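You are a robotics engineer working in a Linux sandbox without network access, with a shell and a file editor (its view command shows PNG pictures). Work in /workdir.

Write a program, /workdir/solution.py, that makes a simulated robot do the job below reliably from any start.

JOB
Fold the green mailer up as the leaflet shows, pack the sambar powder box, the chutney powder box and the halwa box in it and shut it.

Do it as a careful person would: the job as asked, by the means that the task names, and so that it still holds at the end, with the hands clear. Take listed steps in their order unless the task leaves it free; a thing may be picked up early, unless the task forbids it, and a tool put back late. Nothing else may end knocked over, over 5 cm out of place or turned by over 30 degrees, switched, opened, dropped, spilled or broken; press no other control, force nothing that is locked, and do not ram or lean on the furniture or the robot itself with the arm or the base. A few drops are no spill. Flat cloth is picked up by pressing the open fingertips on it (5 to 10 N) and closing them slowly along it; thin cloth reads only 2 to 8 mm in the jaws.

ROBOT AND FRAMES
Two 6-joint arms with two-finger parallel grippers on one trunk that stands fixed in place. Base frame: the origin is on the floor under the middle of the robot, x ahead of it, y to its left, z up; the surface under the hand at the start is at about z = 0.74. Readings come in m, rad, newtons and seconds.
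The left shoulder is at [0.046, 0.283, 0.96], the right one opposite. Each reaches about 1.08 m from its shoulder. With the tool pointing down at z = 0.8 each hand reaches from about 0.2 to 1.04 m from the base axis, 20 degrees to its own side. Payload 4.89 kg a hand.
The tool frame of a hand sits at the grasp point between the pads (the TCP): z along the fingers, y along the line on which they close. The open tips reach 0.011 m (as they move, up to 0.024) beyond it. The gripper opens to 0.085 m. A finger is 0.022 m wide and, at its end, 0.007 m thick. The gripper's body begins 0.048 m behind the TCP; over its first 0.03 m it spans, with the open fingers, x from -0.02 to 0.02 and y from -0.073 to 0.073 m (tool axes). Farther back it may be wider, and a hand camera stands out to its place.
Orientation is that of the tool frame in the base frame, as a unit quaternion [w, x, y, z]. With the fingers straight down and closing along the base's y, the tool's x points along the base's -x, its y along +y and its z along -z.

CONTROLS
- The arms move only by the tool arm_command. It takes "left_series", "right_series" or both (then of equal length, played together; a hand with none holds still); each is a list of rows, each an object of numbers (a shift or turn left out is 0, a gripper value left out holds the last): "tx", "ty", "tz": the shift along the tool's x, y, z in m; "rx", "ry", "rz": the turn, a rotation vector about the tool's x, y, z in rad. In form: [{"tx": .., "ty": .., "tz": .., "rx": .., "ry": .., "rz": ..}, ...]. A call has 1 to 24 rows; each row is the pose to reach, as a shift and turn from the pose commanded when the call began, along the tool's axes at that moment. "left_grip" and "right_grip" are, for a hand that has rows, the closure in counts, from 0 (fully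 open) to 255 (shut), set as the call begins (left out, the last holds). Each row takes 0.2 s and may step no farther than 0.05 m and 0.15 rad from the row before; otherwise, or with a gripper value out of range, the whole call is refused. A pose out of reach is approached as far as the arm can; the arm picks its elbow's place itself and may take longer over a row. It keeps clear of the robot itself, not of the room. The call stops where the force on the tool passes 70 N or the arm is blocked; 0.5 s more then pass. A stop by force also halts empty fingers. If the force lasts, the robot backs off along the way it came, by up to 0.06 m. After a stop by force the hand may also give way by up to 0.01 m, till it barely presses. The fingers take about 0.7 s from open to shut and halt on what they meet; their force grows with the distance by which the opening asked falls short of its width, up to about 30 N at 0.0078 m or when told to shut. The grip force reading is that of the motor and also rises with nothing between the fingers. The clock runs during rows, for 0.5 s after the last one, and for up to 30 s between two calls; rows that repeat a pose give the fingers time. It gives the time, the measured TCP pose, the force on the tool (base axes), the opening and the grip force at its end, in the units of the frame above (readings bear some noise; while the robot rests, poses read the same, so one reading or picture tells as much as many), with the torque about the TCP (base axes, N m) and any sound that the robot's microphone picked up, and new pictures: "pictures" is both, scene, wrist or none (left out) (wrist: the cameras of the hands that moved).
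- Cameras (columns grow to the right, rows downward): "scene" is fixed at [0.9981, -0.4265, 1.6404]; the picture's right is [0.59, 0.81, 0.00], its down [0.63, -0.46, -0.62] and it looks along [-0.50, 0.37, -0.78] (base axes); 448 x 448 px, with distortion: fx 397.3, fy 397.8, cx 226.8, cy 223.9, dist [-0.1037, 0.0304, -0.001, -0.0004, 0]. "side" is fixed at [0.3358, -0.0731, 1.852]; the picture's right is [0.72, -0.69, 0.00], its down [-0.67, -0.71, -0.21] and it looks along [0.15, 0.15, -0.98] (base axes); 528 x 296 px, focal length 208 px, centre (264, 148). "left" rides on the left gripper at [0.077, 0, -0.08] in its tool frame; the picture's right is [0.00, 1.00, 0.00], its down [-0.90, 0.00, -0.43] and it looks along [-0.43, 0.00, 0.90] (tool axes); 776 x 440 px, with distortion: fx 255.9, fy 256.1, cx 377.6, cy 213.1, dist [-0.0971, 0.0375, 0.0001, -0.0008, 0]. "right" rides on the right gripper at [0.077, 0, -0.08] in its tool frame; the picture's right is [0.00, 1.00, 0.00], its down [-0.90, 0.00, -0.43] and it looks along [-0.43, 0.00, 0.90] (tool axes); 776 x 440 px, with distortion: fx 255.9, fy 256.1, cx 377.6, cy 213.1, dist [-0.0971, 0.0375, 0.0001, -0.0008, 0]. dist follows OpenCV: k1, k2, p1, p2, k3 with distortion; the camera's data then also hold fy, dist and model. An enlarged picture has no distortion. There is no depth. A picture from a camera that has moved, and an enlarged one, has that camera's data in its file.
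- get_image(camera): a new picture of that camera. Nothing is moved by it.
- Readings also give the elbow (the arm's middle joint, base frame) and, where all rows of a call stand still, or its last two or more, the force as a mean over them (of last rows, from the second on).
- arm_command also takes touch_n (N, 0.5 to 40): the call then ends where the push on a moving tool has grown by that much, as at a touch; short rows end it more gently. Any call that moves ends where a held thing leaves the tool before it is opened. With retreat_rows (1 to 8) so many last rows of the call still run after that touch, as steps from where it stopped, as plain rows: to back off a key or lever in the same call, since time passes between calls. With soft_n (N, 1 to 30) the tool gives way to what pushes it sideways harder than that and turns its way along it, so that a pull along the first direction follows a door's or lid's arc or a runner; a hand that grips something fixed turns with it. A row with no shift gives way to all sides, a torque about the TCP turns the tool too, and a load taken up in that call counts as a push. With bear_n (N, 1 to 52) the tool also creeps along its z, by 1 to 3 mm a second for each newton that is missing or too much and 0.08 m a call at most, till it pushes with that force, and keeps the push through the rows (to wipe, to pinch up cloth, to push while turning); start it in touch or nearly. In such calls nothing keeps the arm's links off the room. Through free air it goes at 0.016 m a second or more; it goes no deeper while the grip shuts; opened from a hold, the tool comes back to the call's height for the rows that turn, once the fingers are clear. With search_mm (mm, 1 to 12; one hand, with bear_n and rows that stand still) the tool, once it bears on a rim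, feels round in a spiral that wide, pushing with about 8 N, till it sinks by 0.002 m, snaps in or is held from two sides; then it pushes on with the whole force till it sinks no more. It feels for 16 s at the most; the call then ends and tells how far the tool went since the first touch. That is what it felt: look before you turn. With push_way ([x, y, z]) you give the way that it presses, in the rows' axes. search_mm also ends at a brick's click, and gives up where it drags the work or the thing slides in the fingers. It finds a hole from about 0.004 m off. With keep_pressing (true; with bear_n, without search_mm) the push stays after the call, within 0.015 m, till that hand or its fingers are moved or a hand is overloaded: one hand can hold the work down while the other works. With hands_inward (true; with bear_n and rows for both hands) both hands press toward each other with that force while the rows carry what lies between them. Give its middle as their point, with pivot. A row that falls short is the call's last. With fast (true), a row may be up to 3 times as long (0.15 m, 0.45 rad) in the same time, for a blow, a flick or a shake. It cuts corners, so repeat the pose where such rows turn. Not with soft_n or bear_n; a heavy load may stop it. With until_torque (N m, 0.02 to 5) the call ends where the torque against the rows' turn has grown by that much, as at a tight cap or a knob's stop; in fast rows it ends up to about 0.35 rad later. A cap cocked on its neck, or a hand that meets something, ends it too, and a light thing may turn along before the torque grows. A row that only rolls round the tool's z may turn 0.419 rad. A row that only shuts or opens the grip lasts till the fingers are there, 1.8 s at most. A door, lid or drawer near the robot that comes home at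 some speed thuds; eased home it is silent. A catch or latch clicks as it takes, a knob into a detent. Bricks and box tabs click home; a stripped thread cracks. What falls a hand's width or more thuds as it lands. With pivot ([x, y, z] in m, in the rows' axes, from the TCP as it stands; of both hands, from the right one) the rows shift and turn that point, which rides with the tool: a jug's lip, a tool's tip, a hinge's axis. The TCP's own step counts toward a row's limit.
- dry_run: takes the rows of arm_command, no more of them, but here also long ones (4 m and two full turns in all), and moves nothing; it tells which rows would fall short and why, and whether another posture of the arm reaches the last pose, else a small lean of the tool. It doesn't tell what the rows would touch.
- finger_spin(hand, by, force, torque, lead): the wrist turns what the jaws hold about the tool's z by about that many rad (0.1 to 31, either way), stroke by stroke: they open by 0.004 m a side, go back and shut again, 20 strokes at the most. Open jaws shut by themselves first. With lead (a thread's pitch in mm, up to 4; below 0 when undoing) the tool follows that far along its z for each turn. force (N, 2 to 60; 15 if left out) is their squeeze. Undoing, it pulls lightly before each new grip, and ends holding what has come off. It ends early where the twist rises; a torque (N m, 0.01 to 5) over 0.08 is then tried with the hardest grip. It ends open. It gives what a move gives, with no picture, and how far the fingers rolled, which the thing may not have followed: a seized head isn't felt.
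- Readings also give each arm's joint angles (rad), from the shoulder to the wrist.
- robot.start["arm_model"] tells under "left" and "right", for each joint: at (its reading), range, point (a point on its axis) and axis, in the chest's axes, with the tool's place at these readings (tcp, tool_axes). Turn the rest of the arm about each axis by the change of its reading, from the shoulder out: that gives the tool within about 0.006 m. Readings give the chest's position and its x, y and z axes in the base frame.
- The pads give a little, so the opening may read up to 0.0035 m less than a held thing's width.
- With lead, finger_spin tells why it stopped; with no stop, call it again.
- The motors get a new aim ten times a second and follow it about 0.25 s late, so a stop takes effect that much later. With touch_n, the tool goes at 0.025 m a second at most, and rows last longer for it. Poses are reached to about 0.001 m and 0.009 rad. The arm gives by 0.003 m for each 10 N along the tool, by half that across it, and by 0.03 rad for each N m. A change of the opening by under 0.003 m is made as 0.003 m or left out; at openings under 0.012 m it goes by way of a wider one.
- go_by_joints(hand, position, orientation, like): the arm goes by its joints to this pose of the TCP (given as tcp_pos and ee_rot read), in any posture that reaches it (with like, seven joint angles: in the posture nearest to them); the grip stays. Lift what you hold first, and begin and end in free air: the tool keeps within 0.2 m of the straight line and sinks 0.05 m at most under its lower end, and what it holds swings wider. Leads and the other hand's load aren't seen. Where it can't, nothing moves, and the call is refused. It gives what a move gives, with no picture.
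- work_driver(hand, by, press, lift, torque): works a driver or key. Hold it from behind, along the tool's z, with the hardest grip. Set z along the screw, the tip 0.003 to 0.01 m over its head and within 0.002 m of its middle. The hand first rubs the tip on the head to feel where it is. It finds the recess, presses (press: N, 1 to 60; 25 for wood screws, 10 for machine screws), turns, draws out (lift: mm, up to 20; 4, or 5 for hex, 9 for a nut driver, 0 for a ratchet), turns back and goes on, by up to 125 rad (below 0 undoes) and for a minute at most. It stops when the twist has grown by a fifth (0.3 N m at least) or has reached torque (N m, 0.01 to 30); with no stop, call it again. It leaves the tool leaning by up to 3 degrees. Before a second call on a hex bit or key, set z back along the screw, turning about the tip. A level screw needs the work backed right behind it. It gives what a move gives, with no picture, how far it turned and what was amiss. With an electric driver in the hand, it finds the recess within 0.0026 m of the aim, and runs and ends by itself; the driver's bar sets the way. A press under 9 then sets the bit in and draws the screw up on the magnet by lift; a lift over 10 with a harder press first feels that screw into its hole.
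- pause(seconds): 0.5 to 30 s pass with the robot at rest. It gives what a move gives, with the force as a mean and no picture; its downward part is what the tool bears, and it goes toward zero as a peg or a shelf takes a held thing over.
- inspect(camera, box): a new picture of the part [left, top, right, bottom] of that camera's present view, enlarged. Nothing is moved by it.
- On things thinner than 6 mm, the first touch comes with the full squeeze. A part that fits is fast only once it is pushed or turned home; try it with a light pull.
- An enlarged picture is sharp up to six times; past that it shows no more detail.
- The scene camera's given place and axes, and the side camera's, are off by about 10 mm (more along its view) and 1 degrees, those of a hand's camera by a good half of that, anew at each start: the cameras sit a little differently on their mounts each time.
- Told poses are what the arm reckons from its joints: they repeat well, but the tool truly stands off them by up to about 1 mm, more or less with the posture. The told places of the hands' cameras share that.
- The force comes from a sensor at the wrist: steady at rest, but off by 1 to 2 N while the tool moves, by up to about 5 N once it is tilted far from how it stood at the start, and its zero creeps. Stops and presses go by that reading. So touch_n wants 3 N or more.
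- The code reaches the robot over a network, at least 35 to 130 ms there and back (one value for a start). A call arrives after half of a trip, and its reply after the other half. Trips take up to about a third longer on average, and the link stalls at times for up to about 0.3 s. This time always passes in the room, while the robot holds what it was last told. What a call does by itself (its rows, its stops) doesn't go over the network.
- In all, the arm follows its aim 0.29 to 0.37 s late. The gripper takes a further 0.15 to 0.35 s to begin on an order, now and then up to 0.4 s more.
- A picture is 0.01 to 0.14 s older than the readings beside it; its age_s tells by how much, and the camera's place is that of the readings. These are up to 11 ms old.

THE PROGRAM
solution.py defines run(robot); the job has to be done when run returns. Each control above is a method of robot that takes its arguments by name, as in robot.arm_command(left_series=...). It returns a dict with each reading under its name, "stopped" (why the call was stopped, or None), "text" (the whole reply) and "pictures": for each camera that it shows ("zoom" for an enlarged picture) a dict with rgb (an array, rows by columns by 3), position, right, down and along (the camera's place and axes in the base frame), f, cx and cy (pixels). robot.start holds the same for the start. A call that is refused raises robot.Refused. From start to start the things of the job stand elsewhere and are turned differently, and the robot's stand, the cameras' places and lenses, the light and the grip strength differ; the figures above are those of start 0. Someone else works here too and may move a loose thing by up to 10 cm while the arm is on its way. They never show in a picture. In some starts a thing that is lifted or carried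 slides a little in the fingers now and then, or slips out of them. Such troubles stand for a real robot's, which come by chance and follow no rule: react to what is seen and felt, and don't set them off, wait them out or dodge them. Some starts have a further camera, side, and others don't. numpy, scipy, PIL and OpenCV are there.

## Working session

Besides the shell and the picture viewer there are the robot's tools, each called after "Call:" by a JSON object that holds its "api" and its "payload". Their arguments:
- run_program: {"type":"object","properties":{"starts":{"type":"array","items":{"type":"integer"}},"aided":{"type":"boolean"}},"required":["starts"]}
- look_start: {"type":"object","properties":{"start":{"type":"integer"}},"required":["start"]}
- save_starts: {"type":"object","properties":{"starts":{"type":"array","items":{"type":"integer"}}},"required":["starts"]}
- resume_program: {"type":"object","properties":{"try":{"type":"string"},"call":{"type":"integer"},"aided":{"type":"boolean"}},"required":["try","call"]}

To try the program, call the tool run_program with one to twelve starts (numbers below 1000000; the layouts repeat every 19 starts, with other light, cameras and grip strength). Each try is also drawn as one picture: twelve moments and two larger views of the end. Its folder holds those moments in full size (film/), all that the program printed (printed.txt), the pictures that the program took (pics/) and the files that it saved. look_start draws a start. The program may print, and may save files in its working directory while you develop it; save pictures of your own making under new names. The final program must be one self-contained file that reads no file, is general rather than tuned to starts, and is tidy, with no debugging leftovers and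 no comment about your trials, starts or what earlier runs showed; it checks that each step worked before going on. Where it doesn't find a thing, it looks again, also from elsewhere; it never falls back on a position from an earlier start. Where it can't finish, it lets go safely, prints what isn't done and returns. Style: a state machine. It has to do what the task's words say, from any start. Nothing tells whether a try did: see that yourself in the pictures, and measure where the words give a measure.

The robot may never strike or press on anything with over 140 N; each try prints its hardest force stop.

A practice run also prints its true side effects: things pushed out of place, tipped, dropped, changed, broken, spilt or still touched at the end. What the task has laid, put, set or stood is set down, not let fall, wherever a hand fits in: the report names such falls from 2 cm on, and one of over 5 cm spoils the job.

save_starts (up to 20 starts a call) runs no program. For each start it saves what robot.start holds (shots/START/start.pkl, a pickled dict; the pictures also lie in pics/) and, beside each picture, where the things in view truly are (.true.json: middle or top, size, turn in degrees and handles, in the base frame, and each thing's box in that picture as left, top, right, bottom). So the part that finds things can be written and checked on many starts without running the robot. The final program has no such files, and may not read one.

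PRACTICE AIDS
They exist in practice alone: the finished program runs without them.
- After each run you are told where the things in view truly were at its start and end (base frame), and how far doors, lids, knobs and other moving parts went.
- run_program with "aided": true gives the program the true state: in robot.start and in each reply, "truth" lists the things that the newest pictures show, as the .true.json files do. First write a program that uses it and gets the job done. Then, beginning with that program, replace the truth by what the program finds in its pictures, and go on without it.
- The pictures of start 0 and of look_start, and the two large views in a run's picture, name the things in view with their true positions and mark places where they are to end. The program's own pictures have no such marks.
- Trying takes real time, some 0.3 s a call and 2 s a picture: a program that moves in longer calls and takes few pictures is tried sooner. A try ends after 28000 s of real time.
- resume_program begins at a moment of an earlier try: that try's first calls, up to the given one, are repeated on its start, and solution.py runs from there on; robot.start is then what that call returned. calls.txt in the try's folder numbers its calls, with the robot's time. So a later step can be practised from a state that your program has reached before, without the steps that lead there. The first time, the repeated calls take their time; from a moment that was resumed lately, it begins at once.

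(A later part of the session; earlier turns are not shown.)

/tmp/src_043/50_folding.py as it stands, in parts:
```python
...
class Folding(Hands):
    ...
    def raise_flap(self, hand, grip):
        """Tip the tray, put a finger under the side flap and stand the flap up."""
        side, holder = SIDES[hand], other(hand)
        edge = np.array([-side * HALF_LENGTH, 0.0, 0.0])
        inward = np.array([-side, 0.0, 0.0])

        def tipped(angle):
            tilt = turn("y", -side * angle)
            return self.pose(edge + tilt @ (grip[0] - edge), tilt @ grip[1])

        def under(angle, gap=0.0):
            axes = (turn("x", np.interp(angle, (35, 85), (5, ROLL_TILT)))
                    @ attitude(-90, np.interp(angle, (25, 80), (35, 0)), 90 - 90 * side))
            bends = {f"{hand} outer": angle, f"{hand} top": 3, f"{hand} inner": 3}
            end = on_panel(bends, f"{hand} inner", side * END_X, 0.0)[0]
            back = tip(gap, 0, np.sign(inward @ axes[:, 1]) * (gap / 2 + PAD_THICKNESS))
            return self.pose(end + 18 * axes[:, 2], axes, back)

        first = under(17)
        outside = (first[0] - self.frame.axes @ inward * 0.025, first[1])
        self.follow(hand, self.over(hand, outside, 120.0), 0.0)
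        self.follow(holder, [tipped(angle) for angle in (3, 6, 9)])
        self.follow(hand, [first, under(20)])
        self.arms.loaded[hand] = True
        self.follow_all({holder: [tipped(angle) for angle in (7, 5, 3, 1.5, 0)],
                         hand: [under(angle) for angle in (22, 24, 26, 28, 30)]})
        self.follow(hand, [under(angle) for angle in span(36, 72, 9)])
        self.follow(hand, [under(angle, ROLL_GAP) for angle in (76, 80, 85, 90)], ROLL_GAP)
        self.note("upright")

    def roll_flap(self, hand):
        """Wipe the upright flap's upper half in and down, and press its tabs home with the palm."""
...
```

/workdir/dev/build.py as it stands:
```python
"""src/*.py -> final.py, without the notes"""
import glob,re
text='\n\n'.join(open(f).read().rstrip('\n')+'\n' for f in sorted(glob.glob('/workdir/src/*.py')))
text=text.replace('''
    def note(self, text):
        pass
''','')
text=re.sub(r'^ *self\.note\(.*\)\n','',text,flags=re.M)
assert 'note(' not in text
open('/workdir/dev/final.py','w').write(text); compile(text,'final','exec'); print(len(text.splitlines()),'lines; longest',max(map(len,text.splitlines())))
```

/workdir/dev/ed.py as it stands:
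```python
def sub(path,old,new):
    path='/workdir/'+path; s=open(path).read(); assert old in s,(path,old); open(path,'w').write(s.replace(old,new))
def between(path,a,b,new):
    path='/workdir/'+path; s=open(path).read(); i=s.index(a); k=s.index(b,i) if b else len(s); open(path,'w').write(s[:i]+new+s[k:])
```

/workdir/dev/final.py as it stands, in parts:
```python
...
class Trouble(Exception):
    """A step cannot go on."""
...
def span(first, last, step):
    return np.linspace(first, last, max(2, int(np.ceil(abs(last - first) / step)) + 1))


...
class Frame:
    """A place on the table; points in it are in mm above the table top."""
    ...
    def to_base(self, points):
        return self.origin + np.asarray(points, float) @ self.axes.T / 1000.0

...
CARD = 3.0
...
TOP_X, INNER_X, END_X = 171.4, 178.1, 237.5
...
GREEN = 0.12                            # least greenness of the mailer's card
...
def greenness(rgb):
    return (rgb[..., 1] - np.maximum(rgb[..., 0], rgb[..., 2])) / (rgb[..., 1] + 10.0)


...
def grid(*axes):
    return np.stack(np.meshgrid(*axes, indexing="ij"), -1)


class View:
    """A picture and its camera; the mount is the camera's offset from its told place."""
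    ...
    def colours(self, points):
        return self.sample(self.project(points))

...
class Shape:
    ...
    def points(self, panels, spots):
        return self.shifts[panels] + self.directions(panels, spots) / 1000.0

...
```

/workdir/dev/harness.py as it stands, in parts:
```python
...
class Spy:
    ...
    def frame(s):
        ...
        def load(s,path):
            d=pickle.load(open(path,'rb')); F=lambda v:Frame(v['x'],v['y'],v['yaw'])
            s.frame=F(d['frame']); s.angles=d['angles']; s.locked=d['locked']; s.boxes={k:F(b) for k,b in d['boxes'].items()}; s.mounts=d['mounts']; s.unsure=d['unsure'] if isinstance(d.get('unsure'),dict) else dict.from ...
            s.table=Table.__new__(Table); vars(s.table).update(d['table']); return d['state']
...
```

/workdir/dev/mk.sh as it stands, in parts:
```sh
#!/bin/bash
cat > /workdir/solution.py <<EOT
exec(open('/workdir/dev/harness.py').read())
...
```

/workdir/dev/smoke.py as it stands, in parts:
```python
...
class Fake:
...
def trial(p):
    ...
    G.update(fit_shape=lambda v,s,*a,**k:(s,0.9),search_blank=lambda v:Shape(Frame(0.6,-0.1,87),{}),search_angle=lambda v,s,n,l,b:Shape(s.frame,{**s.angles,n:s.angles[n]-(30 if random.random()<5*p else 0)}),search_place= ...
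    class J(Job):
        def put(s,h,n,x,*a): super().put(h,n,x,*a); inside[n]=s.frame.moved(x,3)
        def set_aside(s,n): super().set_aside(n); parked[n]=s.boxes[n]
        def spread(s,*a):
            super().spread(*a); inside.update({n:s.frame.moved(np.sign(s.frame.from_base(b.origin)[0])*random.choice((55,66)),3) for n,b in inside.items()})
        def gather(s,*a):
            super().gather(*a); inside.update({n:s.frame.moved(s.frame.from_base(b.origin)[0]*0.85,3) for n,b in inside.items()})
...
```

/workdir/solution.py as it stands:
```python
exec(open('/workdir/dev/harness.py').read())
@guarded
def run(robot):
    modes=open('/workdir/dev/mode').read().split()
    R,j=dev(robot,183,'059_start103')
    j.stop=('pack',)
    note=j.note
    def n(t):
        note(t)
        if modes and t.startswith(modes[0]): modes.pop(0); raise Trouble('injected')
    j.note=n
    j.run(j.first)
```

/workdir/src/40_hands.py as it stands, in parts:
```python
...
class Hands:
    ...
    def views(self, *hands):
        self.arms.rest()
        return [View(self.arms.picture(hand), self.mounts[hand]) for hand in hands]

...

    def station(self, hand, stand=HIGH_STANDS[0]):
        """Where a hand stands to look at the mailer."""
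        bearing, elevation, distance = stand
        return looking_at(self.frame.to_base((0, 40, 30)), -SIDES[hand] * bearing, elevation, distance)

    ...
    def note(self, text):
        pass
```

```bash
cd /workdir && python dev/smoke.py 2>&1 | tail -8 && cp dev/final.py solution.py && cp dev/final.py dev/good_072.py && wc -l solution.py && python -m pyflakes solution.py 2>/dev/null; grep -n "note\|open(" solution.py | head; diff dev/good_062.py solution.py | grep -c '^[<>]'; sed -n '/def raise_flap/,/def lock_side/p' solution.py | sed -n 18,42p
```

```text
While rolling the side walls: the right flap has not come up
While rolling the side walls: the right flap has not come up
While rolling the side walls: the right flap has not come up
While rolling the side walls: the right flap has not come up
While rolling the side walls: the right flap has not come up
Not done: rolling the side walls, packing the boxes, folding the lid's wings, shutting the lid
380 calls 526 s
Not done: rolling the side walls, packing the boxes, folding | Not done: rolling the side walls, packing the boxes, folding | Not done: rolling the side walls, packing the boxes, folding | Not done: rolling the side walls, packing the boxes, folding | Not done: rolling the side walls, packing the boxes, folding | Not done: rolling the side walls, packing the boxes, folding | 1637 solution.py
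101

        first = under(17)
        outside = (first[0] - self.frame.axes @ inward * 0.025, first[1])
        self.follow(hand, self.over(hand, outside, 120.0), 0.0)
        resting = self.push(holder)
        self.follow(holder, [tipped(angle) for angle in (3, 6, 9)])
        self.expect({f"{hand} outer": 30.0})
        self.follow(hand, [first, under(20)])
        self.arms.loaded[hand] = True
        self.follow_all({holder: [tipped(angle) for angle in (7, 5, 3, 1.5, 0)],
                         hand: [under(angle) for angle in (22, 24, 26, 28, 30)]})
        if not self.has_card(holder) or resting[2] - self.push(holder)[2] > 6.0:
            raise Trouble("the front wall has slid in the fingers")
        self.follow(hand, [under(angle) for angle in span(36, 72, 9)])
        self.follow(hand, [under(angle, ROLL_GAP) for angle in (76, 80, 85, 90)], ROLL_GAP)
        where_it_lay = self.frame.to_base(grid(side * span(TOP_X, END_X - 15, 5), span(-30, 30, 10), [CARD]))
        green = np.mean(greenness(self.views(hand)[0].colours(where_it_lay)) > GREEN)
        if green > 0.5:
            raise Trouble(f"the {hand} flap has not come up")

    def astride(self, hand, gap, z, y=0.0, tilt=ROLL_TILT, lean=0.0, outside=2.0):
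        """The pose with the fingers to both sides of a side wall, the outer pad at its outer face."""
        side = SIDES[hand]
        axes = turn("x", tilt) @ attitude(-90, lean, 90 - 90 * side)
        outer_pad = tip(gap, PAD_HALF_WIDTH, np.sign(side * axes[0, 1]) * gap / 2)
```

```bash
cd /workdir && python - <<'E'
exec(open('dev/ed.py').read())
between('src/50_folding.py','        where_it_lay = ','            raise Trouble(f"the {hand} flap has not come up")','''        self.note("upright")
        if self.sees_card(hand, grid(side * span(TOP_X, END_X - 15, 5), span(-30, 30, 10), [CARD])):
''')
sub('src/40_hands.py','    def station(self, hand','''    def sees_card(self, hand, points):
        """Whether a hand's camera shows the mailer's green at most of these points."""
        return np.mean(greenness(self.views(hand)[0].colours(self.frame.to_base(points))) > GREEN) > 0.5

    def station(self, hand''')
sub('dev/smoke.py','    class J(Job):\n','    class J(Job):\n        def sees_card(s,*a): super().sees_card(*a); return random.random()<10*p\n')
E
python dev/smoke.py 2>&1 | tail -4 | cut -c1-600 && cp dev/final.py solution.py && cp dev/final.py dev/good_072.py && wc -l solution.py
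python - <<'E'
# the colour test on the pictures of the failed raise
import json,numpy as np
from PIL import Image
exec(open('/workdir/solution.py').read())
p=json.load(open('/workdir/runs/065_start223/pics/263_right.json')); p['rgb']=np.array(Image.open('/workdir/runs/065_start223/pics/263_right.png').convert('RGB'))
f=Frame(0.469,0.003,-91); v=View(p,np.zeros(6))
print(np.mean(greenness(v.colours(f.to_base(grid(span(TOP_X, END_X - 15, 5), span(-30, 30, 10), [CARD]))))>GREEN))
E
```

```text
1639 lines; longest 132
The mailer is folded, packed and shut.
427 calls 623 s
The mailer is folded, packed and shut. | The mailer is folded, packed and shut. | The mailer is folded, packed and shut. | The mailer is folded, packed and shut. | The mailer is folded, packed and shut. | The mailer is folded, packed and shut. | 
1639 solution.py
1.0
```

Call:
{"api": "run_program", "payload": {"starts": [223,300,301,302,303,304,305,306,307,308,309,310]}}

```text
start 223: the program ran to its end; ended at 751 s after 397 calls; force stops 0; side effects: none; picture: runs/072_start223/film.png
truly, at the start (base frame, m): green mailer middle [0.414, -0.079, 0.741], turned -83.0 degrees; sambar powder box middle [0.382, 0.271, 0.75], turned 118.0 degrees; green mailer inside top [0.418, -0.078, 0.743], turned -83.0 degrees; chutney powder box middle [0.63, 0.188, 0.75], turned 42.0 degrees; halwa box middle [0.382, -0.38, 0.75], turned -105.0 degrees; green mailer right inner wall middle [0.44, -0.286, 0.741], turned to 0.0 degrees (shut 90.0, open 0.0); green mailer right wall top middle [0.436, -0.252, 0.741], turned to 0.0 degrees (shut 90.0, open 0.0); green mailer right back ear middle [0.521, -0.199, 0.741], turned to 0.0 degrees (shut 90.0, open 0.0); green mailer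 right outer wall middle [0.432, -0.218, 0.741], turned to -0.0 degrees (shut 90.0, open 0.0); green mailer right lid wing middle [0.611, -0.176, 0.741], turned to 0.0 degrees (shut 90.0, open 0.0); green mailer left lid wing middle [0.582, 0.063, 0.741], turned to 0.0 degrees (shut 90.0, open 0.0); green mailer left back ear middle [0.488, 0.063, 0.741], turned to 0.0 degrees (shut 90.0, open 0.0); green mailer right front ear middle [0.341, -0.221, 0.741], turned to -0.0 degrees (shut 90.0, open 0.0); green mailer left inner wall middle [0.389, 0.129, 0.741], turned to 0.0 degrees (shut 90.0, open 0.0); green mailer left wall top middle [0.393, 0.095, 0.741], turned to 0.0 degrees (shut 90.0, open 0.0); green mailer left outer wall middle [0.397, 0.06, 0.741], turned to -0.0 degrees (shut 90.0, open 0.0)
truly, at the end (base frame, m): green mailer middle [0.462, 0.0, 0.741], turned -90.0 degrees; sambar powder box middle [0.463, 0.06, 0.753], turned 177.0 degrees; green mailer inside top [0.466, 0.0, 0.743], turned -90.0 degrees; chutney powder box middle [0.462, -0.059, 0.753], turned 3.0 degrees; halwa box middle [0.466, -0.001, 0.753], turned 179.0 degrees; green mailer right wall top middle [0.461, -0.105, 0.804], turned to 92.9 degrees (shut 90.0, open 0.0); green mailer left wall top middle [0.463, 0.105, 0.804], turned to 93.2 degrees (shut 90.0, open 0.0); green mailer right front ear middle [0.427, -0.105, 0.772], turned to 89.5 degrees (shut 90.0, open 0.0); green mailer right lid wing middle [0.461, -0.096, 0.779], turned to 94.2 degrees (shut 90.0, open 0.0); green mailer left front ear middle [0.429, 0.105, 0.772], turned to 89.5 degrees (shut 90.0, open 0.0); green mailer left lid wing middle [0.463, 0.094, 0.779], turned to 95.6 degrees (shut 90.0, open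 0.0); green mailer right outer wall middle [0.461, -0.109, 0.773], turned to 89.6 degrees (shut 90.0, open 0.0); green mailer right inner wall middle [0.461, -0.102, 0.773], turned to 86.4 degrees (shut 90.0, open 0.0); green mailer lid middle [0.462, 0.0, 0.802], turned to 91.0 degrees (shut 90.0, open 0.0); green mailer left outer wall middle [0.463, 0.108, 0.773], turned to 89.6 degrees (shut 90.0, open 0.0); green mailer left inner wall middle [0.463, 0.101, 0.773], turned to 86.1 degrees (shut 90.0, open 0.0)
truly, parts that move: green mailer right inner wall turns from 90 (shut) to 0 (open) degrees: 0 at the start, 0 to 109.6 on the way, 86.4 at the end; green mailer right wall top turns from 90 (shut) to 0 (open) degrees: 0 at the start, -0.2 to 94.7 on the way, 92.9 at the end; green mailer right back ear turns from 90 (shut) to 0 (open) degrees: 0 at the start, -13.3 to 149.7 on the way, 89.5 at the end; green mailer right outer wall turns from 90 (shut) to 0 (open) degrees: -0 at the start, -0 to 90.4 on the way, 89.6 at the end; green mailer right lid wing turns from 90 (shut) to 0 (open) degrees: 0 at the start, 0 to 160 on the way, 94.2 at the end; green mailer left lid wing turns from 90 (shut) to 0 (open) degrees: 0 at the start, 0 to 162.6 on the way, 95.6 at the end; green mailer left back ear turns from 90 (shut) to 0 (open) degrees: 0 at the start, -31.2 to 151.4 on the way, 89.5 at the end; green mailer right front ear turns from 90 (shut) to 0 (open) degrees: -0 at the start, -22.9 to 150.8 on the way, 89.5 at the end
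The mailer is folded, packed and shut.

start 300: the program ran to its end; ended at 781 s after 415 calls; force stops 0; side effects: none; picture: runs/072_start300/film.png
truly, at the start (base frame, m): green mailer middle [0.486, 0.089, 0.741], turned -71.0 degrees; sambar powder box middle [0.585, 0.365, 0.75], turned 172.0 degrees; green mailer inside top [0.49, 0.09, 0.743], turned -71.0 degrees; chutney powder box middle [0.383, 0.418, 0.75], turned 94.0 degrees; halwa box middle [0.582, -0.239, 0.75], turned -10.0 degrees; green mailer right wall top middle [0.544, -0.076, 0.741], turned to 0.0 degrees (shut 90.0, open 0.0); green mailer right inner wall middle [0.556, -0.108, 0.741], turned to 0.0 degrees (shut 90.0, open 0.0); green mailer right outer wall middle [0.533, -0.043, 0.741], turned to -0.0 degrees (shut 90.0, open 0.0); green mailer right back ear middle [0.616, -0.005, 0.741], turned to 0.0 degrees (shut 90.0, open 0.0); green mailer right front ear middle [0.445, -0.066, 0.741], turned to -0.0 degrees (shut 90.0, open 0.0); green mailer right lid wing middle [0.699, 0.036, 0.741], turned to 0.0 degrees (shut 90.0, open 0.0); green mailer back wall middle [0.573, 0.12, 0.741], turned to -0.0 degrees (shut 90.0, open 0.0); green mailer front wall middle [0.4, 0.058, 0.741], turned to 0.0 degrees (shut 90.0, open 0.0); green mailer lid middle [0.658, 0.15, 0.741], turned to -0.0 degrees (shut 90.0, open 0.0); green mailer left lid wing middle [0.619, 0.263, 0.741], turned to 0.0 degrees (shut 90.0, open 0.0); green mailer left back ear middle [0.528, 0.243, 0.741], turned to 0.0 degrees (shut 90.0, open 0.0)
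truly, at the end (base frame, m): green mailer middle [0.469, 0.001, 0.741], turned -90.0 degrees; sambar powder box middle [0.473, 0.061, 0.753], turned 175.0 degrees; green mailer inside top [0.473, 0.001, 0.743], turned -90.0 degrees; halwa box middle [0.47, 0.001, 0.753], turned 0.0 degrees; green mailer left wall top middle [0.469, 0.106, 0.804], turned to 93.3 degrees (shut 90.0, open 0.0); green mailer right wall top middle [0.47, -0.104, 0.804], turned to 92.8 degrees (shut 90.0, open 0.0); green mailer left front ear middle [0.435, 0.106, 0.772], turned to 89.5 degrees (shut 90.0, open 0.0); green mailer right front ear middle [0.436, -0.104, 0.772], turned to 89.5 degrees (shut 90.0, open 0.0); green mailer left lid wing middle [0.47, 0.096, 0.779], turned to 95.5 degrees (shut 90.0, open 0.0); green mailer right lid wing middle [0.47, -0.094, 0.779], turned to 94.6 degrees (shut 90.0, open 0.0); green mailer left outer wall middle [0.469, 0.11, 0.773], turned to 89.6 degrees (shut 90.0, open 0.0); green mailer right outer wall middle [0.47, -0.107, 0.773], turned to 89.6 degrees (shut 90.0, open 0.0); green mailer left inner wall middle [0.469, 0.103, 0.773], turned to 86.0 degrees (shut 90.0, open 0.0); green mailer right inner wall middle [0.47, -0.1, 0.773], turned to 86.5 degrees (shut 90.0, open 0.0); green mailer lid middle [0.47, 0.001, 0.802], turned to 91.1 degrees (shut 90.0, open 0.0); green mailer left back ear middle [0.502, 0.106, 0.771], turned to 89.5 degrees (shut 90.0, open 0.0)
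truly, parts that move: green mailer right wall top turns from 90 (shut) to 0 (open) degrees: 0 at the start, -0.1 to 94.7 on the way, 92.8 at the end; green mailer right inner wall turns from 90 (shut) to 0 (open) degrees: 0 at the start, 0 to 110.7 on the way, 86.5 at the end; green mailer right outer wall turns from 90 (shut) to 0 (open) degrees: -0 at the start, -0 to 90.3 on the way, 89.6 at the end; green mailer right back ear turns from 90 (shut) to 0 (open) degrees: 0 at the start, -12 to 149.4 on the way, 89.5 at the end; green mailer right front ear turns from 90 (shut) to 0 (open) degrees: -0 at the start, -23.5 to 150.7 on the way, 89.5 at the end; green mailer right lid wing turns from 90 (shut) to 0 (open) degrees: 0 at the start, 0 to 160.7 on the way, 94.6 at the end; green mailer back wall turns from 90 (shut) to 0 (open) degrees: -0 at the start, -0.1 to 148.2 on the way, 91.1 at the end; green mailer front wall turns from 90 (shut) to 0 (open) degrees: 0 at the start, 0 to 144.9 on the way, 89.2 at the end
The mailer is folded, packed and shut.

start 301: the program ran to its end; ended at 801 s after 411 calls; force stops 0; side effects: none; picture: runs/072_start301/film.png
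truly, at the start (base frame, m): green mailer middle [0.53, -0.145, 0.741], turned -121.0 degrees; sambar powder box middle [0.437, 0.364, 0.75], turned -3.0 degrees; green mailer inside top [0.533, -0.147, 0.743], turned -121.0 degrees; chutney powder box middle [0.763, 0.124, 0.75], turned -99.0 degrees; halwa box middle [0.561, -0.398, 0.75], turned 87.0 degrees; green mailer left inner wall middle [0.639, 0.033, 0.741], turned to 0.0 degrees (shut 90.0, open 0.0); green mailer left wall top middle [0.621, 0.004, 0.741], turned to 0.0 degrees (shut 90.0, open 0.0); green mailer left front ear middle [0.522, 0.015, 0.741], turned to -0.0 degrees (shut 90.0, open 0.0); green mailer left outer wall middle [0.603, -0.026, 0.741], turned to -0.0 degrees (shut 90.0, open 0.0); green mailer right back ear middle [0.539, -0.305, 0.741], turned to 0.0 degrees (shut 90.0, open 0.0); green mailer right outer wall middle [0.457, -0.264, 0.741], turned to 0.0 degrees (shut 90.0, open 0.0); green mailer right wall top middle [0.439, -0.294, 0.741], turned to 0.0 degrees (shut 90.0, open 0.0); green mailer right lid wing middle [0.624, -0.343, 0.741], turned to 0.0 degrees (shut 90.0, open 0.0); green mailer right inner wall middle [0.421, -0.323, 0.741], turned to 0.0 degrees (shut 90.0, open 0.0); green mailer left back ear middle [0.676, -0.08, 0.741], turned to 0.0 degrees (shut 90.0, open 0.0); green mailer back wall middle [0.609, -0.193, 0.741], turned to -0.0 degrees (shut 90.0, open 0.0)
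truly, at the end (base frame, m): green mailer middle [0.47, 0.001, 0.741], turned -90.0 degrees; sambar powder box middle [0.474, 0.06, 0.753], turned -1.0 degrees; green mailer inside top [0.474, 0.001, 0.743], turned -90.0 degrees; chutney powder box middle [0.475, -0.055, 0.753], turned 3.0 degrees; halwa box middle [0.474, 0.002, 0.753], turned 0.0 degrees; green mailer right wall top middle [0.47, -0.104, 0.804], turned to 93.0 degrees (shut 90.0, open 0.0); green mailer left wall top middle [0.471, 0.107, 0.804], turned to 93.6 degrees (shut 90.0, open 0.0); green mailer left front ear middle [0.437, 0.107, 0.772], turned to 89.5 degrees (shut 90.0, open 0.0); green mailer right front ear middle [0.436, -0.104, 0.772], turned to 89.5 degrees (shut 90.0, open 0.0); green mailer right lid wing middle [0.47, -0.094, 0.779], turned to 93.8 degrees (shut 90.0, open 0.0); green mailer left lid wing middle [0.472, 0.096, 0.779], turned to 94.8 degrees (shut 90.0, open 0.0); green mailer right outer wall middle [0.47, -0.107, 0.773], turned to 89.6 degrees (shut 90.0, open 0.0); green mailer left outer wall middle [0.471, 0.11, 0.773], turned to 89.6 degrees (shut 90.0, open 0.0); green mailer right inner wall middle [0.47, -0.1, 0.773], turned to 86.3 degrees (shut 90.0, open 0.0); green mailer lid middle [0.471, 0.001, 0.802], turned to 91.1 degrees (shut 90.0, open 0.0); green mailer left inner wall middle [0.471, 0.103, 0.773], turned to 85.8 degrees (shut 90.0, open 0.0)
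truly, parts that move: green mailer left inner wall turns from 90 (shut) to 0 (open) degrees: 0 at the start, 0 to 104.3 on the way, 85.8 at the end; green mailer left wall top turns from 90 (shut) to 0 (open) degrees: 0 at the start, -0.1 to 99.5 on the way, 93.6 at the end; green mailer left front ear turns from 90 (shut) to 0 (open) degrees: -0 at the start, -24.2 to 150.7 on the way, 89.5 at the end; green mailer left outer wall turns from 90 (shut) to 0 (open) degrees: -0 at the start, -0.1 to 90.3 on the way, 89.6 at the end; green mailer right back ear turns from 90 (shut) to 0 (open) degrees: 0 at the start, -12 to 150.4 on the way, 89.5 at the end; green mailer right outer wall turns from 90 (shut) to 0 (open) degrees: 0 at the start, 0 to 90.3 on the way, 89.6 at the end; green mailer right wall top turns from 90 (shut) to 0 (open) degrees: 0 at the start, -0.2 to 96.1 on the way, 93 at the end; green mailer right lid wing turns from 90 (shut) to 0 (open) degrees: 0 at the start, 0 to 159.3 on the way, 93.8 at the end
The mailer is folded, packed and shut.

start 302: the program ran to its end; ended at 832 s after 448 calls; force stops 0; side effects: none; picture: runs/072_start302/film.png
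truly, at the start (base frame, m): green mailer middle [0.593, -0.047, 0.741], turned 123.0 degrees; sambar powder box middle [0.659, 0.188, 0.75], turned -135.0 degrees; green mailer inside top [0.59, -0.049, 0.743], turned 123.0 degrees; chutney powder box middle [0.606, 0.363, 0.75], turned -152.0 degrees; halwa box middle [0.372, -0.308, 0.75], turned 4.0 degrees; green mailer left back ear middle [0.591, -0.207, 0.741], turned to 0.0 degrees (shut 90.0, open 0.0); green mailer left outer wall middle [0.671, -0.164, 0.741], turned to -0.0 degrees (shut 90.0, open 0.0); green mailer left wall top middle [0.69, -0.193, 0.741], turned to 0.0 degrees (shut 90.0, open 0.0); green mailer left lid wing middle [0.507, -0.249, 0.741], turned to 0.0 degrees (shut 90.0, open 0.0); green mailer left inner wall middle [0.709, -0.222, 0.741], turned to 0.0 degrees (shut 90.0, open 0.0); green mailer back wall middle [0.517, -0.098, 0.741], turned to -0.0 degrees (shut 90.0, open 0.0); green mailer lid middle [0.441, -0.148, 0.741], turned to -0.0 degrees (shut 90.0, open 0.0); green mailer left front ear middle [0.742, -0.107, 0.741], turned to -0.0 degrees (shut 90.0, open 0.0); green mailer front wall middle [0.67, 0.004, 0.741], turned to 0.0 degrees (shut 90.0, open 0.0); green mailer right front ear middle [0.596, 0.113, 0.741], turned to -0.0 degrees (shut 90.0, open 0.0); green mailer tuck flap middle [0.369, -0.196, 0.741], turned to -0.0 degrees (shut 90.0, open 0.0)
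truly, at the end (base frame, m): green mailer middle [0.469, 0.0, 0.741], turned -90.0 degrees; sambar powder box middle [0.47, 0.054, 0.753], turned -180.0 degrees; green mailer inside top [0.473, 0.0, 0.743], turned -90.0 degrees; chutney powder box middle [0.47, -0.055, 0.753], turned -179.0 degrees; halwa box middle [0.47, 0.001, 0.753], turned 1.0 degrees; green mailer left wall top middle [0.468, 0.106, 0.804], turned to 93.0 degrees (shut 90.0, open 0.0); green mailer right wall top middle [0.47, -0.105, 0.805], turned to 90.0 degrees (shut 90.0, open 0.0); green mailer left front ear middle [0.434, 0.105, 0.772], turned to 89.5 degrees (shut 90.0, open 0.0); green mailer right front ear middle [0.436, -0.105, 0.772], turned to 89.5 degrees (shut 90.0, open 0.0); green mailer left lid wing middle [0.468, 0.095, 0.779], turned to 95.8 degrees (shut 90.0, open 0.0); green mailer right lid wing middle [0.47, -0.095, 0.779], turned to 95.1 degrees (shut 90.0, open 0.0); green mailer left outer wall middle [0.468, 0.109, 0.773], turned to 89.6 degrees (shut 90.0, open 0.0); green mailer right outer wall middle [0.47, -0.108, 0.773], turned to 89.6 degrees (shut 90.0, open 0.0); green mailer right inner wall middle [0.47, -0.101, 0.774], turned to 89.4 degrees (shut 90.0, open 0.0); green mailer left inner wall middle [0.468, 0.102, 0.773], turned to 86.3 degrees (shut 90.0, open 0.0); green mailer lid middle [0.469, 0.0, 0.802], turned to 91.1 degrees (shut 90.0, open 0.0)
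truly, parts that move: green mailer left back ear turns from 90 (shut) to 0 (open) degrees: 0 at the start, -28.3 to 151.4 on the way, 89.5 at the end; green mailer left outer wall turns from 90 (shut) to 0 (open) degrees: -0 at the start, -0.2 to 90.2 on the way, 89.6 at the end; green mailer left wall top turns from 90 (shut) to 0 (open) degrees: 0 at the start, -0.2 to 99.2 on the way, 93 at the end; green mailer left lid wing turns from 90 (shut) to 0 (open) degrees: 0 at the start, 0 to 162.8 on the way, 95.8 at the end; green mailer left inner wall turns from 90 (shut) to 0 (open) degrees: 0 at the start, 0 to 110.2 on the way, 86.3 at the end; green mailer back wall turns from 90 (shut) to 0 (open) degrees: -0 at the start, -0.1 to 148.3 on the way, 91.2 at the end; green mailer lid turns from 90 (shut) to 0 (open) degrees: -0 at the start, -0.8 to 91.1 on the way, 91.1 at the end; green mailer left front ear turns from 90 (shut) to 0 (open) degrees: -0 at the start, -24.8 to 152.8 on the way, 89.5 at the end
The mailer is folded, packed and shut.

start 303: the program ran to its end; ended at 855 s after 449 calls; force stops 0; side effects: none; picture: runs/072_start303/film.png
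truly, at the start (base frame, m): green mailer middle [0.619, -0.131, 0.741], turned 87.0 degrees; sambar powder box middle [0.484, 0.258, 0.75], turned -33.0 degrees; green mailer inside top [0.615, -0.13, 0.743], turned 87.0 degrees; chutney powder box middle [0.691, 0.187, 0.75], turned -113.0 degrees; halwa box middle [0.441, -0.497, 0.75], turned 173.0 degrees; green mailer left inner wall middle [0.608, -0.339, 0.741], turned to 0.0 degrees (shut 90.0, open 0.0); green mailer left wall top middle [0.61, -0.305, 0.741], turned to 0.0 degrees (shut 90.0, open 0.0); green mailer left front ear middle [0.703, -0.267, 0.741], turned to -0.0 degrees (shut 90.0, open 0.0); green mailer left outer wall middle [0.612, -0.27, 0.741], turned to -0.0 degrees (shut 90.0, open 0.0); green mailer right inner wall middle [0.631, 0.078, 0.741], turned to 0.0 degrees (shut 90.0, open 0.0); green mailer right wall top middle [0.629, 0.044, 0.741], turned to 0.0 degrees (shut 90.0, open 0.0); green mailer left back ear middle [0.521, -0.257, 0.741], turned to 0.0 degrees (shut 90.0, open 0.0); green mailer right outer wall middle [0.627, 0.009, 0.741], turned to -0.0 degrees (shut 90.0, open 0.0); green mailer front wall middle [0.711, -0.136, 0.741], turned to 0.0 degrees (shut 90.0, open 0.0); green mailer right back ear middle [0.536, 0.006, 0.741], turned to 0.0 degrees (shut 90.0, open 0.0); green mailer right front ear middle [0.717, -0.004, 0.741], turned to -0.0 degrees (shut 90.0, open 0.0)
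truly, at the end (base frame, m): green mailer middle [0.472, -0.001, 0.741], turned -91.0 degrees; sambar powder box middle [0.474, 0.057, 0.753], turned -1.0 degrees; green mailer inside top [0.476, -0.001, 0.743], turned -91.0 degrees; chutney powder box middle [0.469, -0.056, 0.753], turned -5.0 degrees; halwa box middle [0.476, 0.0, 0.753], turned 178.0 degrees; green mailer right wall top middle [0.471, -0.106, 0.804], turned to 93.0 degrees (shut 90.0, open 0.0); green mailer left wall top middle [0.473, 0.104, 0.804], turned to 93.3 degrees (shut 90.0, open 0.0); green mailer right front ear middle [0.437, -0.106, 0.772], turned to 89.5 degrees (shut 90.0, open 0.0); green mailer left front ear middle [0.439, 0.105, 0.772], turned to 89.5 degrees (shut 90.0, open 0.0); green mailer right lid wing middle [0.471, -0.096, 0.779], turned to 93.7 degrees (shut 90.0, open 0.0); green mailer left lid wing middle [0.473, 0.093, 0.779], turned to 97.2 degrees (shut 90.0, open 0.0); green mailer right outer wall middle [0.471, -0.109, 0.773], turned to 89.6 degrees (shut 90.0, open 0.0); green mailer left outer wall middle [0.473, 0.108, 0.773], turned to 89.6 degrees (shut 90.0, open 0.0); green mailer right inner wall middle [0.471, -0.102, 0.773], turned to 86.4 degrees (shut 90.0, open 0.0); green mailer lid middle [0.472, -0.001, 0.802], turned to 91.1 degrees (shut 90.0, open 0.0); green mailer left inner wall middle [0.473, 0.101, 0.773], turned to 86.1 degrees (shut 90.0, open 0.0)
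truly, parts that move: green mailer left inner wall turns from 90 (shut) to 0 (open) degrees: 0 at the start, 0 to 109 on the way, 86.1 at the end; green mailer left wall top turns from 90 (shut) to 0 (open) degrees: 0 at the start, -0.1 to 99.5 on the way, 93.3 at the end; green mailer left front ear turns from 90 (shut) to 0 (open) degrees: -0 at the start, -25.2 to 150.1 on the way, 89.5 at the end; green mailer left outer wall turns from 90 (shut) to 0 (open) degrees: -0 at the start, -0.1 to 90.3 on the way, 89.6 at the end; green mailer right inner wall turns from 90 (shut) to 0 (open) degrees: 0 at the start, 0 to 109.9 on the way, 86.4 at the end; green mailer right wall top turns from 90 (shut) to 0 (open) degrees: 0 at the start, -0.2 to 94.9 on the way, 93 at the end; green mailer left back ear turns from 90 (shut) to 0 (open) degrees: 0 at the start, -27.8 to 152.3 on the way, 89.5 at the end; green mailer right outer wall turns from 90 (shut) to 0 (open) degrees: -0 at the start, -0 to 90.3 on the way, 89.6 at the end
The mailer is folded, packed and shut.

start 304: the program ran to its end; ended at 878 s after 456 calls; force stops 0; side effects: none; picture: runs/072_start304/film.png
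truly, at the start (base frame, m): green mailer middle [0.574, -0.16, 0.741], turned -21.0 degrees; sambar powder box middle [0.436, 0.342, 0.75], turned 17.0 degrees; green mailer inside top [0.575, -0.156, 0.743], turned -21.0 degrees; chutney powder box middle [0.565, 0.18, 0.75], turned 4.0 degrees; halwa box middle [0.445, -0.35, 0.75], turned 136.0 degrees; green mailer front wall middle [0.541, -0.246, 0.741], turned to 0.0 degrees (shut 90.0, open 0.0); green mailer right front ear middle [0.665, -0.292, 0.741], turned to -0.0 degrees (shut 90.0, open 0.0); green mailer left front ear middle [0.418, -0.198, 0.741], turned to -0.0 degrees (shut 90.0, open 0.0); green mailer left lid wing middle [0.526, 0.054, 0.741], turned to 0.0 degrees (shut 90.0, open 0.0); green mailer right outer wall middle [0.705, -0.21, 0.741], turned to -0.0 degrees (shut 90.0, open 0.0); green mailer right wall top middle [0.737, -0.222, 0.741], turned to 0.0 degrees (shut 90.0, open 0.0); green mailer tuck flap middle [0.669, 0.092, 0.741], turned to -0.0 degrees (shut 90.0, open 0.0); green mailer right inner wall middle [0.769, -0.234, 0.741], turned to 0.0 degrees (shut 90.0, open 0.0); green mailer left outer wall middle [0.443, -0.11, 0.741], turned to -0.0 degrees (shut 90.0, open 0.0); green mailer lid middle [0.638, 0.011, 0.741], turned to -0.0 degrees (shut 90.0, open 0.0); green mailer back wall middle [0.606, -0.074, 0.741], turned to -0.0 degrees (shut 90.0, open 0.0)
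truly, at the end (base frame, m): green mailer middle [0.463, 0.0, 0.741], turned -92.0 degrees; sambar powder box middle [0.463, 0.059, 0.753], turned -2.0 degrees; green mailer inside top [0.467, 0.0, 0.743], turned -92.0 degrees; chutney powder box middle [0.462, -0.056, 0.753], turned -1.0 degrees; halwa box middle [0.465, 0.001, 0.753], turned 178.0 degrees; green mailer right wall top middle [0.46, -0.105, 0.804], turned to 92.9 degrees (shut 90.0, open 0.0); green mailer left wall top middle [0.466, 0.105, 0.804], turned to 93.0 degrees (shut 90.0, open 0.0); green mailer right front ear middle [0.426, -0.104, 0.772], turned to 89.5 degrees (shut 90.0, open 0.0); green mailer right lid wing middle [0.461, -0.095, 0.779], turned to 95.3 degrees (shut 90.0, open 0.0); green mailer left front ear middle [0.432, 0.106, 0.772], turned to 89.5 degrees (shut 90.0, open 0.0); green mailer left lid wing middle [0.466, 0.095, 0.779], turned to 95.2 degrees (shut 90.0, open 0.0); green mailer right outer wall middle [0.46, -0.108, 0.773], turned to 89.6 degrees (shut 90.0, open 0.0); green mailer right inner wall middle [0.46, -0.101, 0.773], turned to 86.4 degrees (shut 90.0, open 0.0); green mailer lid middle [0.464, 0.0, 0.802], turned to 91.0 degrees (shut 90.0, open 0.0); green mailer left outer wall middle [0.466, 0.109, 0.773], turned to 89.6 degrees (shut 90.0, open 0.0); green mailer left inner wall middle [0.466, 0.102, 0.773], turned to 86.3 degrees (shut 90.0, open 0.0)
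truly, parts that move: green mailer front wall turns from 90 (shut) to 0 (open) degrees: 0 at the start, 0 to 143.7 on the way, 89.2 at the end; green mailer right front ear turns from 90 (shut) to 0 (open) degrees: -0 at the start, -20.2 to 152.4 on the way, 89.5 at the end; green mailer left front ear turns from 90 (shut) to 0 (open) degrees: -0 at the start, -20.2 to 153.4 on the way, 89.5 at the end; green mailer left lid wing turns from 90 (shut) to 0 (open) degrees: 0 at the start, 0 to 161.7 on the way, 95.2 at the end; green mailer right outer wall turns from 90 (shut) to 0 (open) degrees: -0 at the start, -0 to 90.2 on the way, 89.6 at the end; green mailer right wall top turns from 90 (shut) to 0 (open) degrees: 0 at the start, -0.2 to 94.8 on the way, 92.9 at the end; green mailer tuck flap turns from 90 (shut) to 0 (open) degrees: -0 at the start, -0 to 109.3 on the way, 88.6 at the end; green mailer right inner wall turns from 90 (shut) to 0 (open) degrees: 0 at the start, 0 to 109.8 on the way, 86.4 at the end
The mailer is folded, packed and shut.

start 305: the program ran to its end; ended at 829 s after 430 calls; force stops 0; side effects: none; picture: runs/072_start305/film.png
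truly, at the start (base frame, m): green mailer middle [0.42, -0.126, 0.741], turned -93.0 degrees; sambar powder box middle [0.406, 0.243, 0.75], turned -102.0 degrees; green mailer inside top [0.424, -0.126, 0.743], turned -93.0 degrees; chutney powder box middle [0.568, 0.171, 0.75], turned -31.0 degrees; halwa box middle [0.538, -0.467, 0.75], turned -25.0 degrees; green mailer right lid wing middle [0.597, -0.256, 0.741], turned to 0.0 degrees (shut 90.0, open 0.0); green mailer right back ear middle [0.504, -0.262, 0.741], turned to 0.0 degrees (shut 90.0, open 0.0); green mailer left lid wing middle [0.61, -0.015, 0.741], turned to 0.0 degrees (shut 90.0, open 0.0); green mailer left back ear middle [0.518, 0.001, 0.741], turned to 0.0 degrees (shut 90.0, open 0.0); green mailer lid middle [0.602, -0.135, 0.741], turned to -0.0 degrees (shut 90.0, open 0.0); green mailer right wall top middle [0.411, -0.3, 0.741], turned to 0.0 degrees (shut 90.0, open 0.0); green mailer right outer wall middle [0.413, -0.265, 0.741], turned to 0.0 degrees (shut 90.0, open 0.0); green mailer left inner wall middle [0.431, 0.083, 0.741], turned to 0.0 degrees (shut 90.0, open 0.0); green mailer right inner wall middle [0.409, -0.334, 0.741], turned to 0.0 degrees (shut 90.0, open 0.0); green mailer back wall middle [0.512, -0.13, 0.741], turned to -0.0 degrees (shut 90.0, open 0.0); green mailer left wall top middle [0.429, 0.049, 0.741], turned to 0.0 degrees (shut 90.0, open 0.0)
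truly, at the end (base frame, m): green mailer middle [0.467, 0.0, 0.741], turned -90.0 degrees; sambar powder box middle [0.469, 0.058, 0.753], turned -5.0 degrees; green mailer inside top [0.471, 0.0, 0.743], turned -90.0 degrees; chutney powder box middle [0.466, -0.058, 0.753], turned 1.0 degrees; halwa box middle [0.471, 0.0, 0.753], turned 1.0 degrees; green mailer right wall top middle [0.467, -0.105, 0.804], turned to 92.0 degrees (shut 90.0, open 0.0); green mailer left wall top middle [0.468, 0.105, 0.804], turned to 93.1 degrees (shut 90.0, open 0.0); green mailer right front ear middle [0.433, -0.105, 0.772], turned to 89.5 degrees (shut 90.0, open 0.0); green mailer left front ear middle [0.434, 0.105, 0.772], turned to 89.5 degrees (shut 90.0, open 0.0); green mailer right lid wing middle [0.467, -0.095, 0.779], turned to 94.1 degrees (shut 90.0, open 0.0); green mailer left lid wing middle [0.468, 0.094, 0.779], turned to 96.7 degrees (shut 90.0, open 0.0); green mailer right outer wall middle [0.467, -0.108, 0.773], turned to 89.6 degrees (shut 90.0, open 0.0); green mailer right inner wall middle [0.467, -0.101, 0.773], turned to 87.3 degrees (shut 90.0, open 0.0); green mailer lid middle [0.468, 0.0, 0.802], turned to 91.0 degrees (shut 90.0, open 0.0); green mailer left outer wall middle [0.468, 0.109, 0.773], turned to 89.6 degrees (shut 90.0, open 0.0); green mailer left inner wall middle [0.468, 0.101, 0.773], turned to 86.3 degrees (shut 90.0, open 0.0)
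truly, parts that move: green mailer right lid wing turns from 90 (shut) to 0 (open) degrees: 0 at the start, 0 to 160.8 on the way, 94.1 at the end; green mailer right back ear turns from 90 (shut) to 0 (open) degrees: 0 at the start, -12 to 147.4 on the way, 89.5 at the end; green mailer left lid wing turns from 90 (shut) to 0 (open) degrees: 0 at the start, 0 to 164.1 on the way, 96.7 at the end; green mailer left back ear turns from 90 (shut) to 0 (open) degrees: 0 at the start, -28.4 to 154.4 on the way, 89.5 at the end; green mailer lid turns from 90 (shut) to 0 (open) degrees: -0 at the start, -0 to 91 on the way, 91 at the end; green mailer right wall top turns from 90 (shut) to 0 (open) degrees: 0 at the start, -0.2 to 94.3 on the way, 92 at the end; green mailer right outer wall turns from 90 (shut) to 0 (open) degrees: 0 at the start, 0 to 90.3 on the way, 89.6 at the end; green mailer left inner wall turns from 90 (shut) to 0 (open) degrees: 0 at the start, 0 to 110.9 on the way, 86.3 at the end
The mailer is folded, packed and shut.

start 306: the program ran to its end; ended at 1483 s after 877 calls; force stops 1, the hardest at 70 N; side effects: none; picture: runs/072_start306/film.png
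truly, at the start (base frame, m): green mailer middle [0.497, -0.027, 0.741], turned -2.0 degrees; sambar powder box middle [0.336, 0.333, 0.75], turned -56.0 degrees; green mailer inside top [0.497, -0.023, 0.743], turned -2.0 degrees; chutney powder box middle [0.631, 0.344, 0.75], turned -142.0 degrees; halwa box middle [0.428, -0.35, 0.75], turned 19.0 degrees; green mailer right front ear middle [0.626, -0.122, 0.741], turned to -0.0 degrees (shut 90.0, open 0.0); green mailer tuck flap middle [0.507, 0.243, 0.741], turned to -0.0 degrees (shut 90.0, open 0.0); green mailer lid middle [0.504, 0.156, 0.741], turned to -0.0 degrees (shut 90.0, open 0.0); green mailer right outer wall middle [0.637, -0.031, 0.741], turned to -0.0 degrees (shut 90.0, open 0.0); green mailer right wall top middle [0.672, -0.033, 0.741], turned to 0.0 degrees (shut 90.0, open 0.0); green mailer front wall middle [0.494, -0.118, 0.741], turned to 0.0 degrees (shut 90.0, open 0.0); green mailer right inner wall middle [0.706, -0.034, 0.741], turned to 0.0 degrees (shut 90.0, open 0.0); green mailer left lid wing middle [0.383, 0.161, 0.741], turned to 0.0 degrees (shut 90.0, open 0.0); green mailer right lid wing middle [0.624, 0.152, 0.741], turned to 0.0 degrees (shut 90.0, open 0.0); green mailer back wall middle [0.5, 0.066, 0.741], turned to -0.0 degrees (shut 90.0, open 0.0); leaflet middle [0.878, 0.008, 0.873], turned -83.0 degrees
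truly, at the end (base frame, m): green mailer middle [0.466, 0.002, 0.741], turned -90.0 degrees; sambar powder box middle [0.439, 0.404, 0.75], turned 0.0 degrees; green mailer inside top [0.47, 0.002, 0.743], turned -90.0 degrees; chutney powder box middle [0.629, 0.405, 0.75], turned 180.0 degrees; halwa box middle [0.439, -0.41, 0.75], turned 0.0 degrees; green mailer tuck flap middle [0.491, 0.002, 0.944], turned to 22.8 degrees (shut 90.0, open 0.0); green mailer lid middle [0.516, 0.002, 0.863], turned to 8.8 degrees (shut 90.0, open 0.0); green mailer right wall top middle [0.465, -0.103, 0.805], turned to 81.8 degrees (shut 90.0, open 0.0); green mailer left lid wing middle [0.517, 0.122, 0.864], turned to -0.8 degrees (shut 90.0, open 0.0); green mailer right lid wing middle [0.515, -0.119, 0.863], turned to 0.1 degrees (shut 90.0, open 0.0); green mailer front wall middle [0.405, 0.003, 0.773], turned to 89.9 degrees (shut 90.0, open 0.0); green mailer right front ear middle [0.432, -0.103, 0.772], turned to 89.5 degrees (shut 90.0, open 0.0); green mailer right inner wall middle [0.465, -0.099, 0.774], turned to 97.5 degrees (shut 90.0, open 0.0); green mailer right outer wall middle [0.465, -0.106, 0.773], turned to 89.6 degrees (shut 90.0, open 0.0); green mailer right back ear middle [0.498, -0.103, 0.771], turned to 89.5 degrees (shut 90.0, open 0.0); green mailer left front ear middle [0.433, 0.108, 0.772], turned to 88.7 degrees (shut 90.0, open 0.0)
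truly, parts that move: green mailer right front ear turns from 90 (shut) to 0 (open) degrees: -0 at the start, -23.6 to 153 on the way, 89.5 at the end; green mailer tuck flap turns from 90 (shut) to 0 (open) degrees: -0 at the start, -0 to 53.8 on the way, 22.8 at the end; green mailer lid turns from 90 (shut) to 0 (open) degrees: -0 at the start, -0.1 to 19.8 on the way, 8.8 at the end; green mailer right outer wall turns from 90 (shut) to 0 (open) degrees: -0 at the start, -0 to 90.3 on the way, 89.6 at the end; green mailer right wall top turns from 90 (shut) to 0 (open) degrees: 0 at the start, -0.2 to 94.2 on the way, 81.8 at the end; green mailer front wall turns from 90 (shut) to 0 (open) degrees: 0 at the start, 0 to 145 on the way, 89.9 at the end; green mailer right inner wall turns from 90 (shut) to 0 (open) degrees: 0 at the start, 0 to 111.3 on the way, 97.5 at the end; green mailer left lid wing turns from 90 (shut) to 0 (open) degrees: 0 at the start, -1.8 to 1.2 on the way, -0.8 at the end
While folding the front wall: a move was stopped (stopped in row 5 (right hand): the force on the tool passed its limit at 70 N (the readings are from after the stop); the commanded pose is now the measured one)
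While rolling the side walls: the left wall's tabs did not click home
While rolling the side walls: the left wall's tabs did not click home
While rolling the side walls: the left wall's tabs did not click home
While rolling the side walls: the left wall's tabs did not click home
While rolling the side walls: the left wall's tabs did not click home
While rolling the side walls: the left wall's tabs did not click home
While rolling the side walls: the left wall's tabs did not click home
Not done: rolling the side walls, packing the boxes, folding the lid's wings, shutting the lid

start 307: the program ran to its end; ended at 820 s after 432 calls; force stops 0; side effects: none; picture: runs/072_start307/film.png
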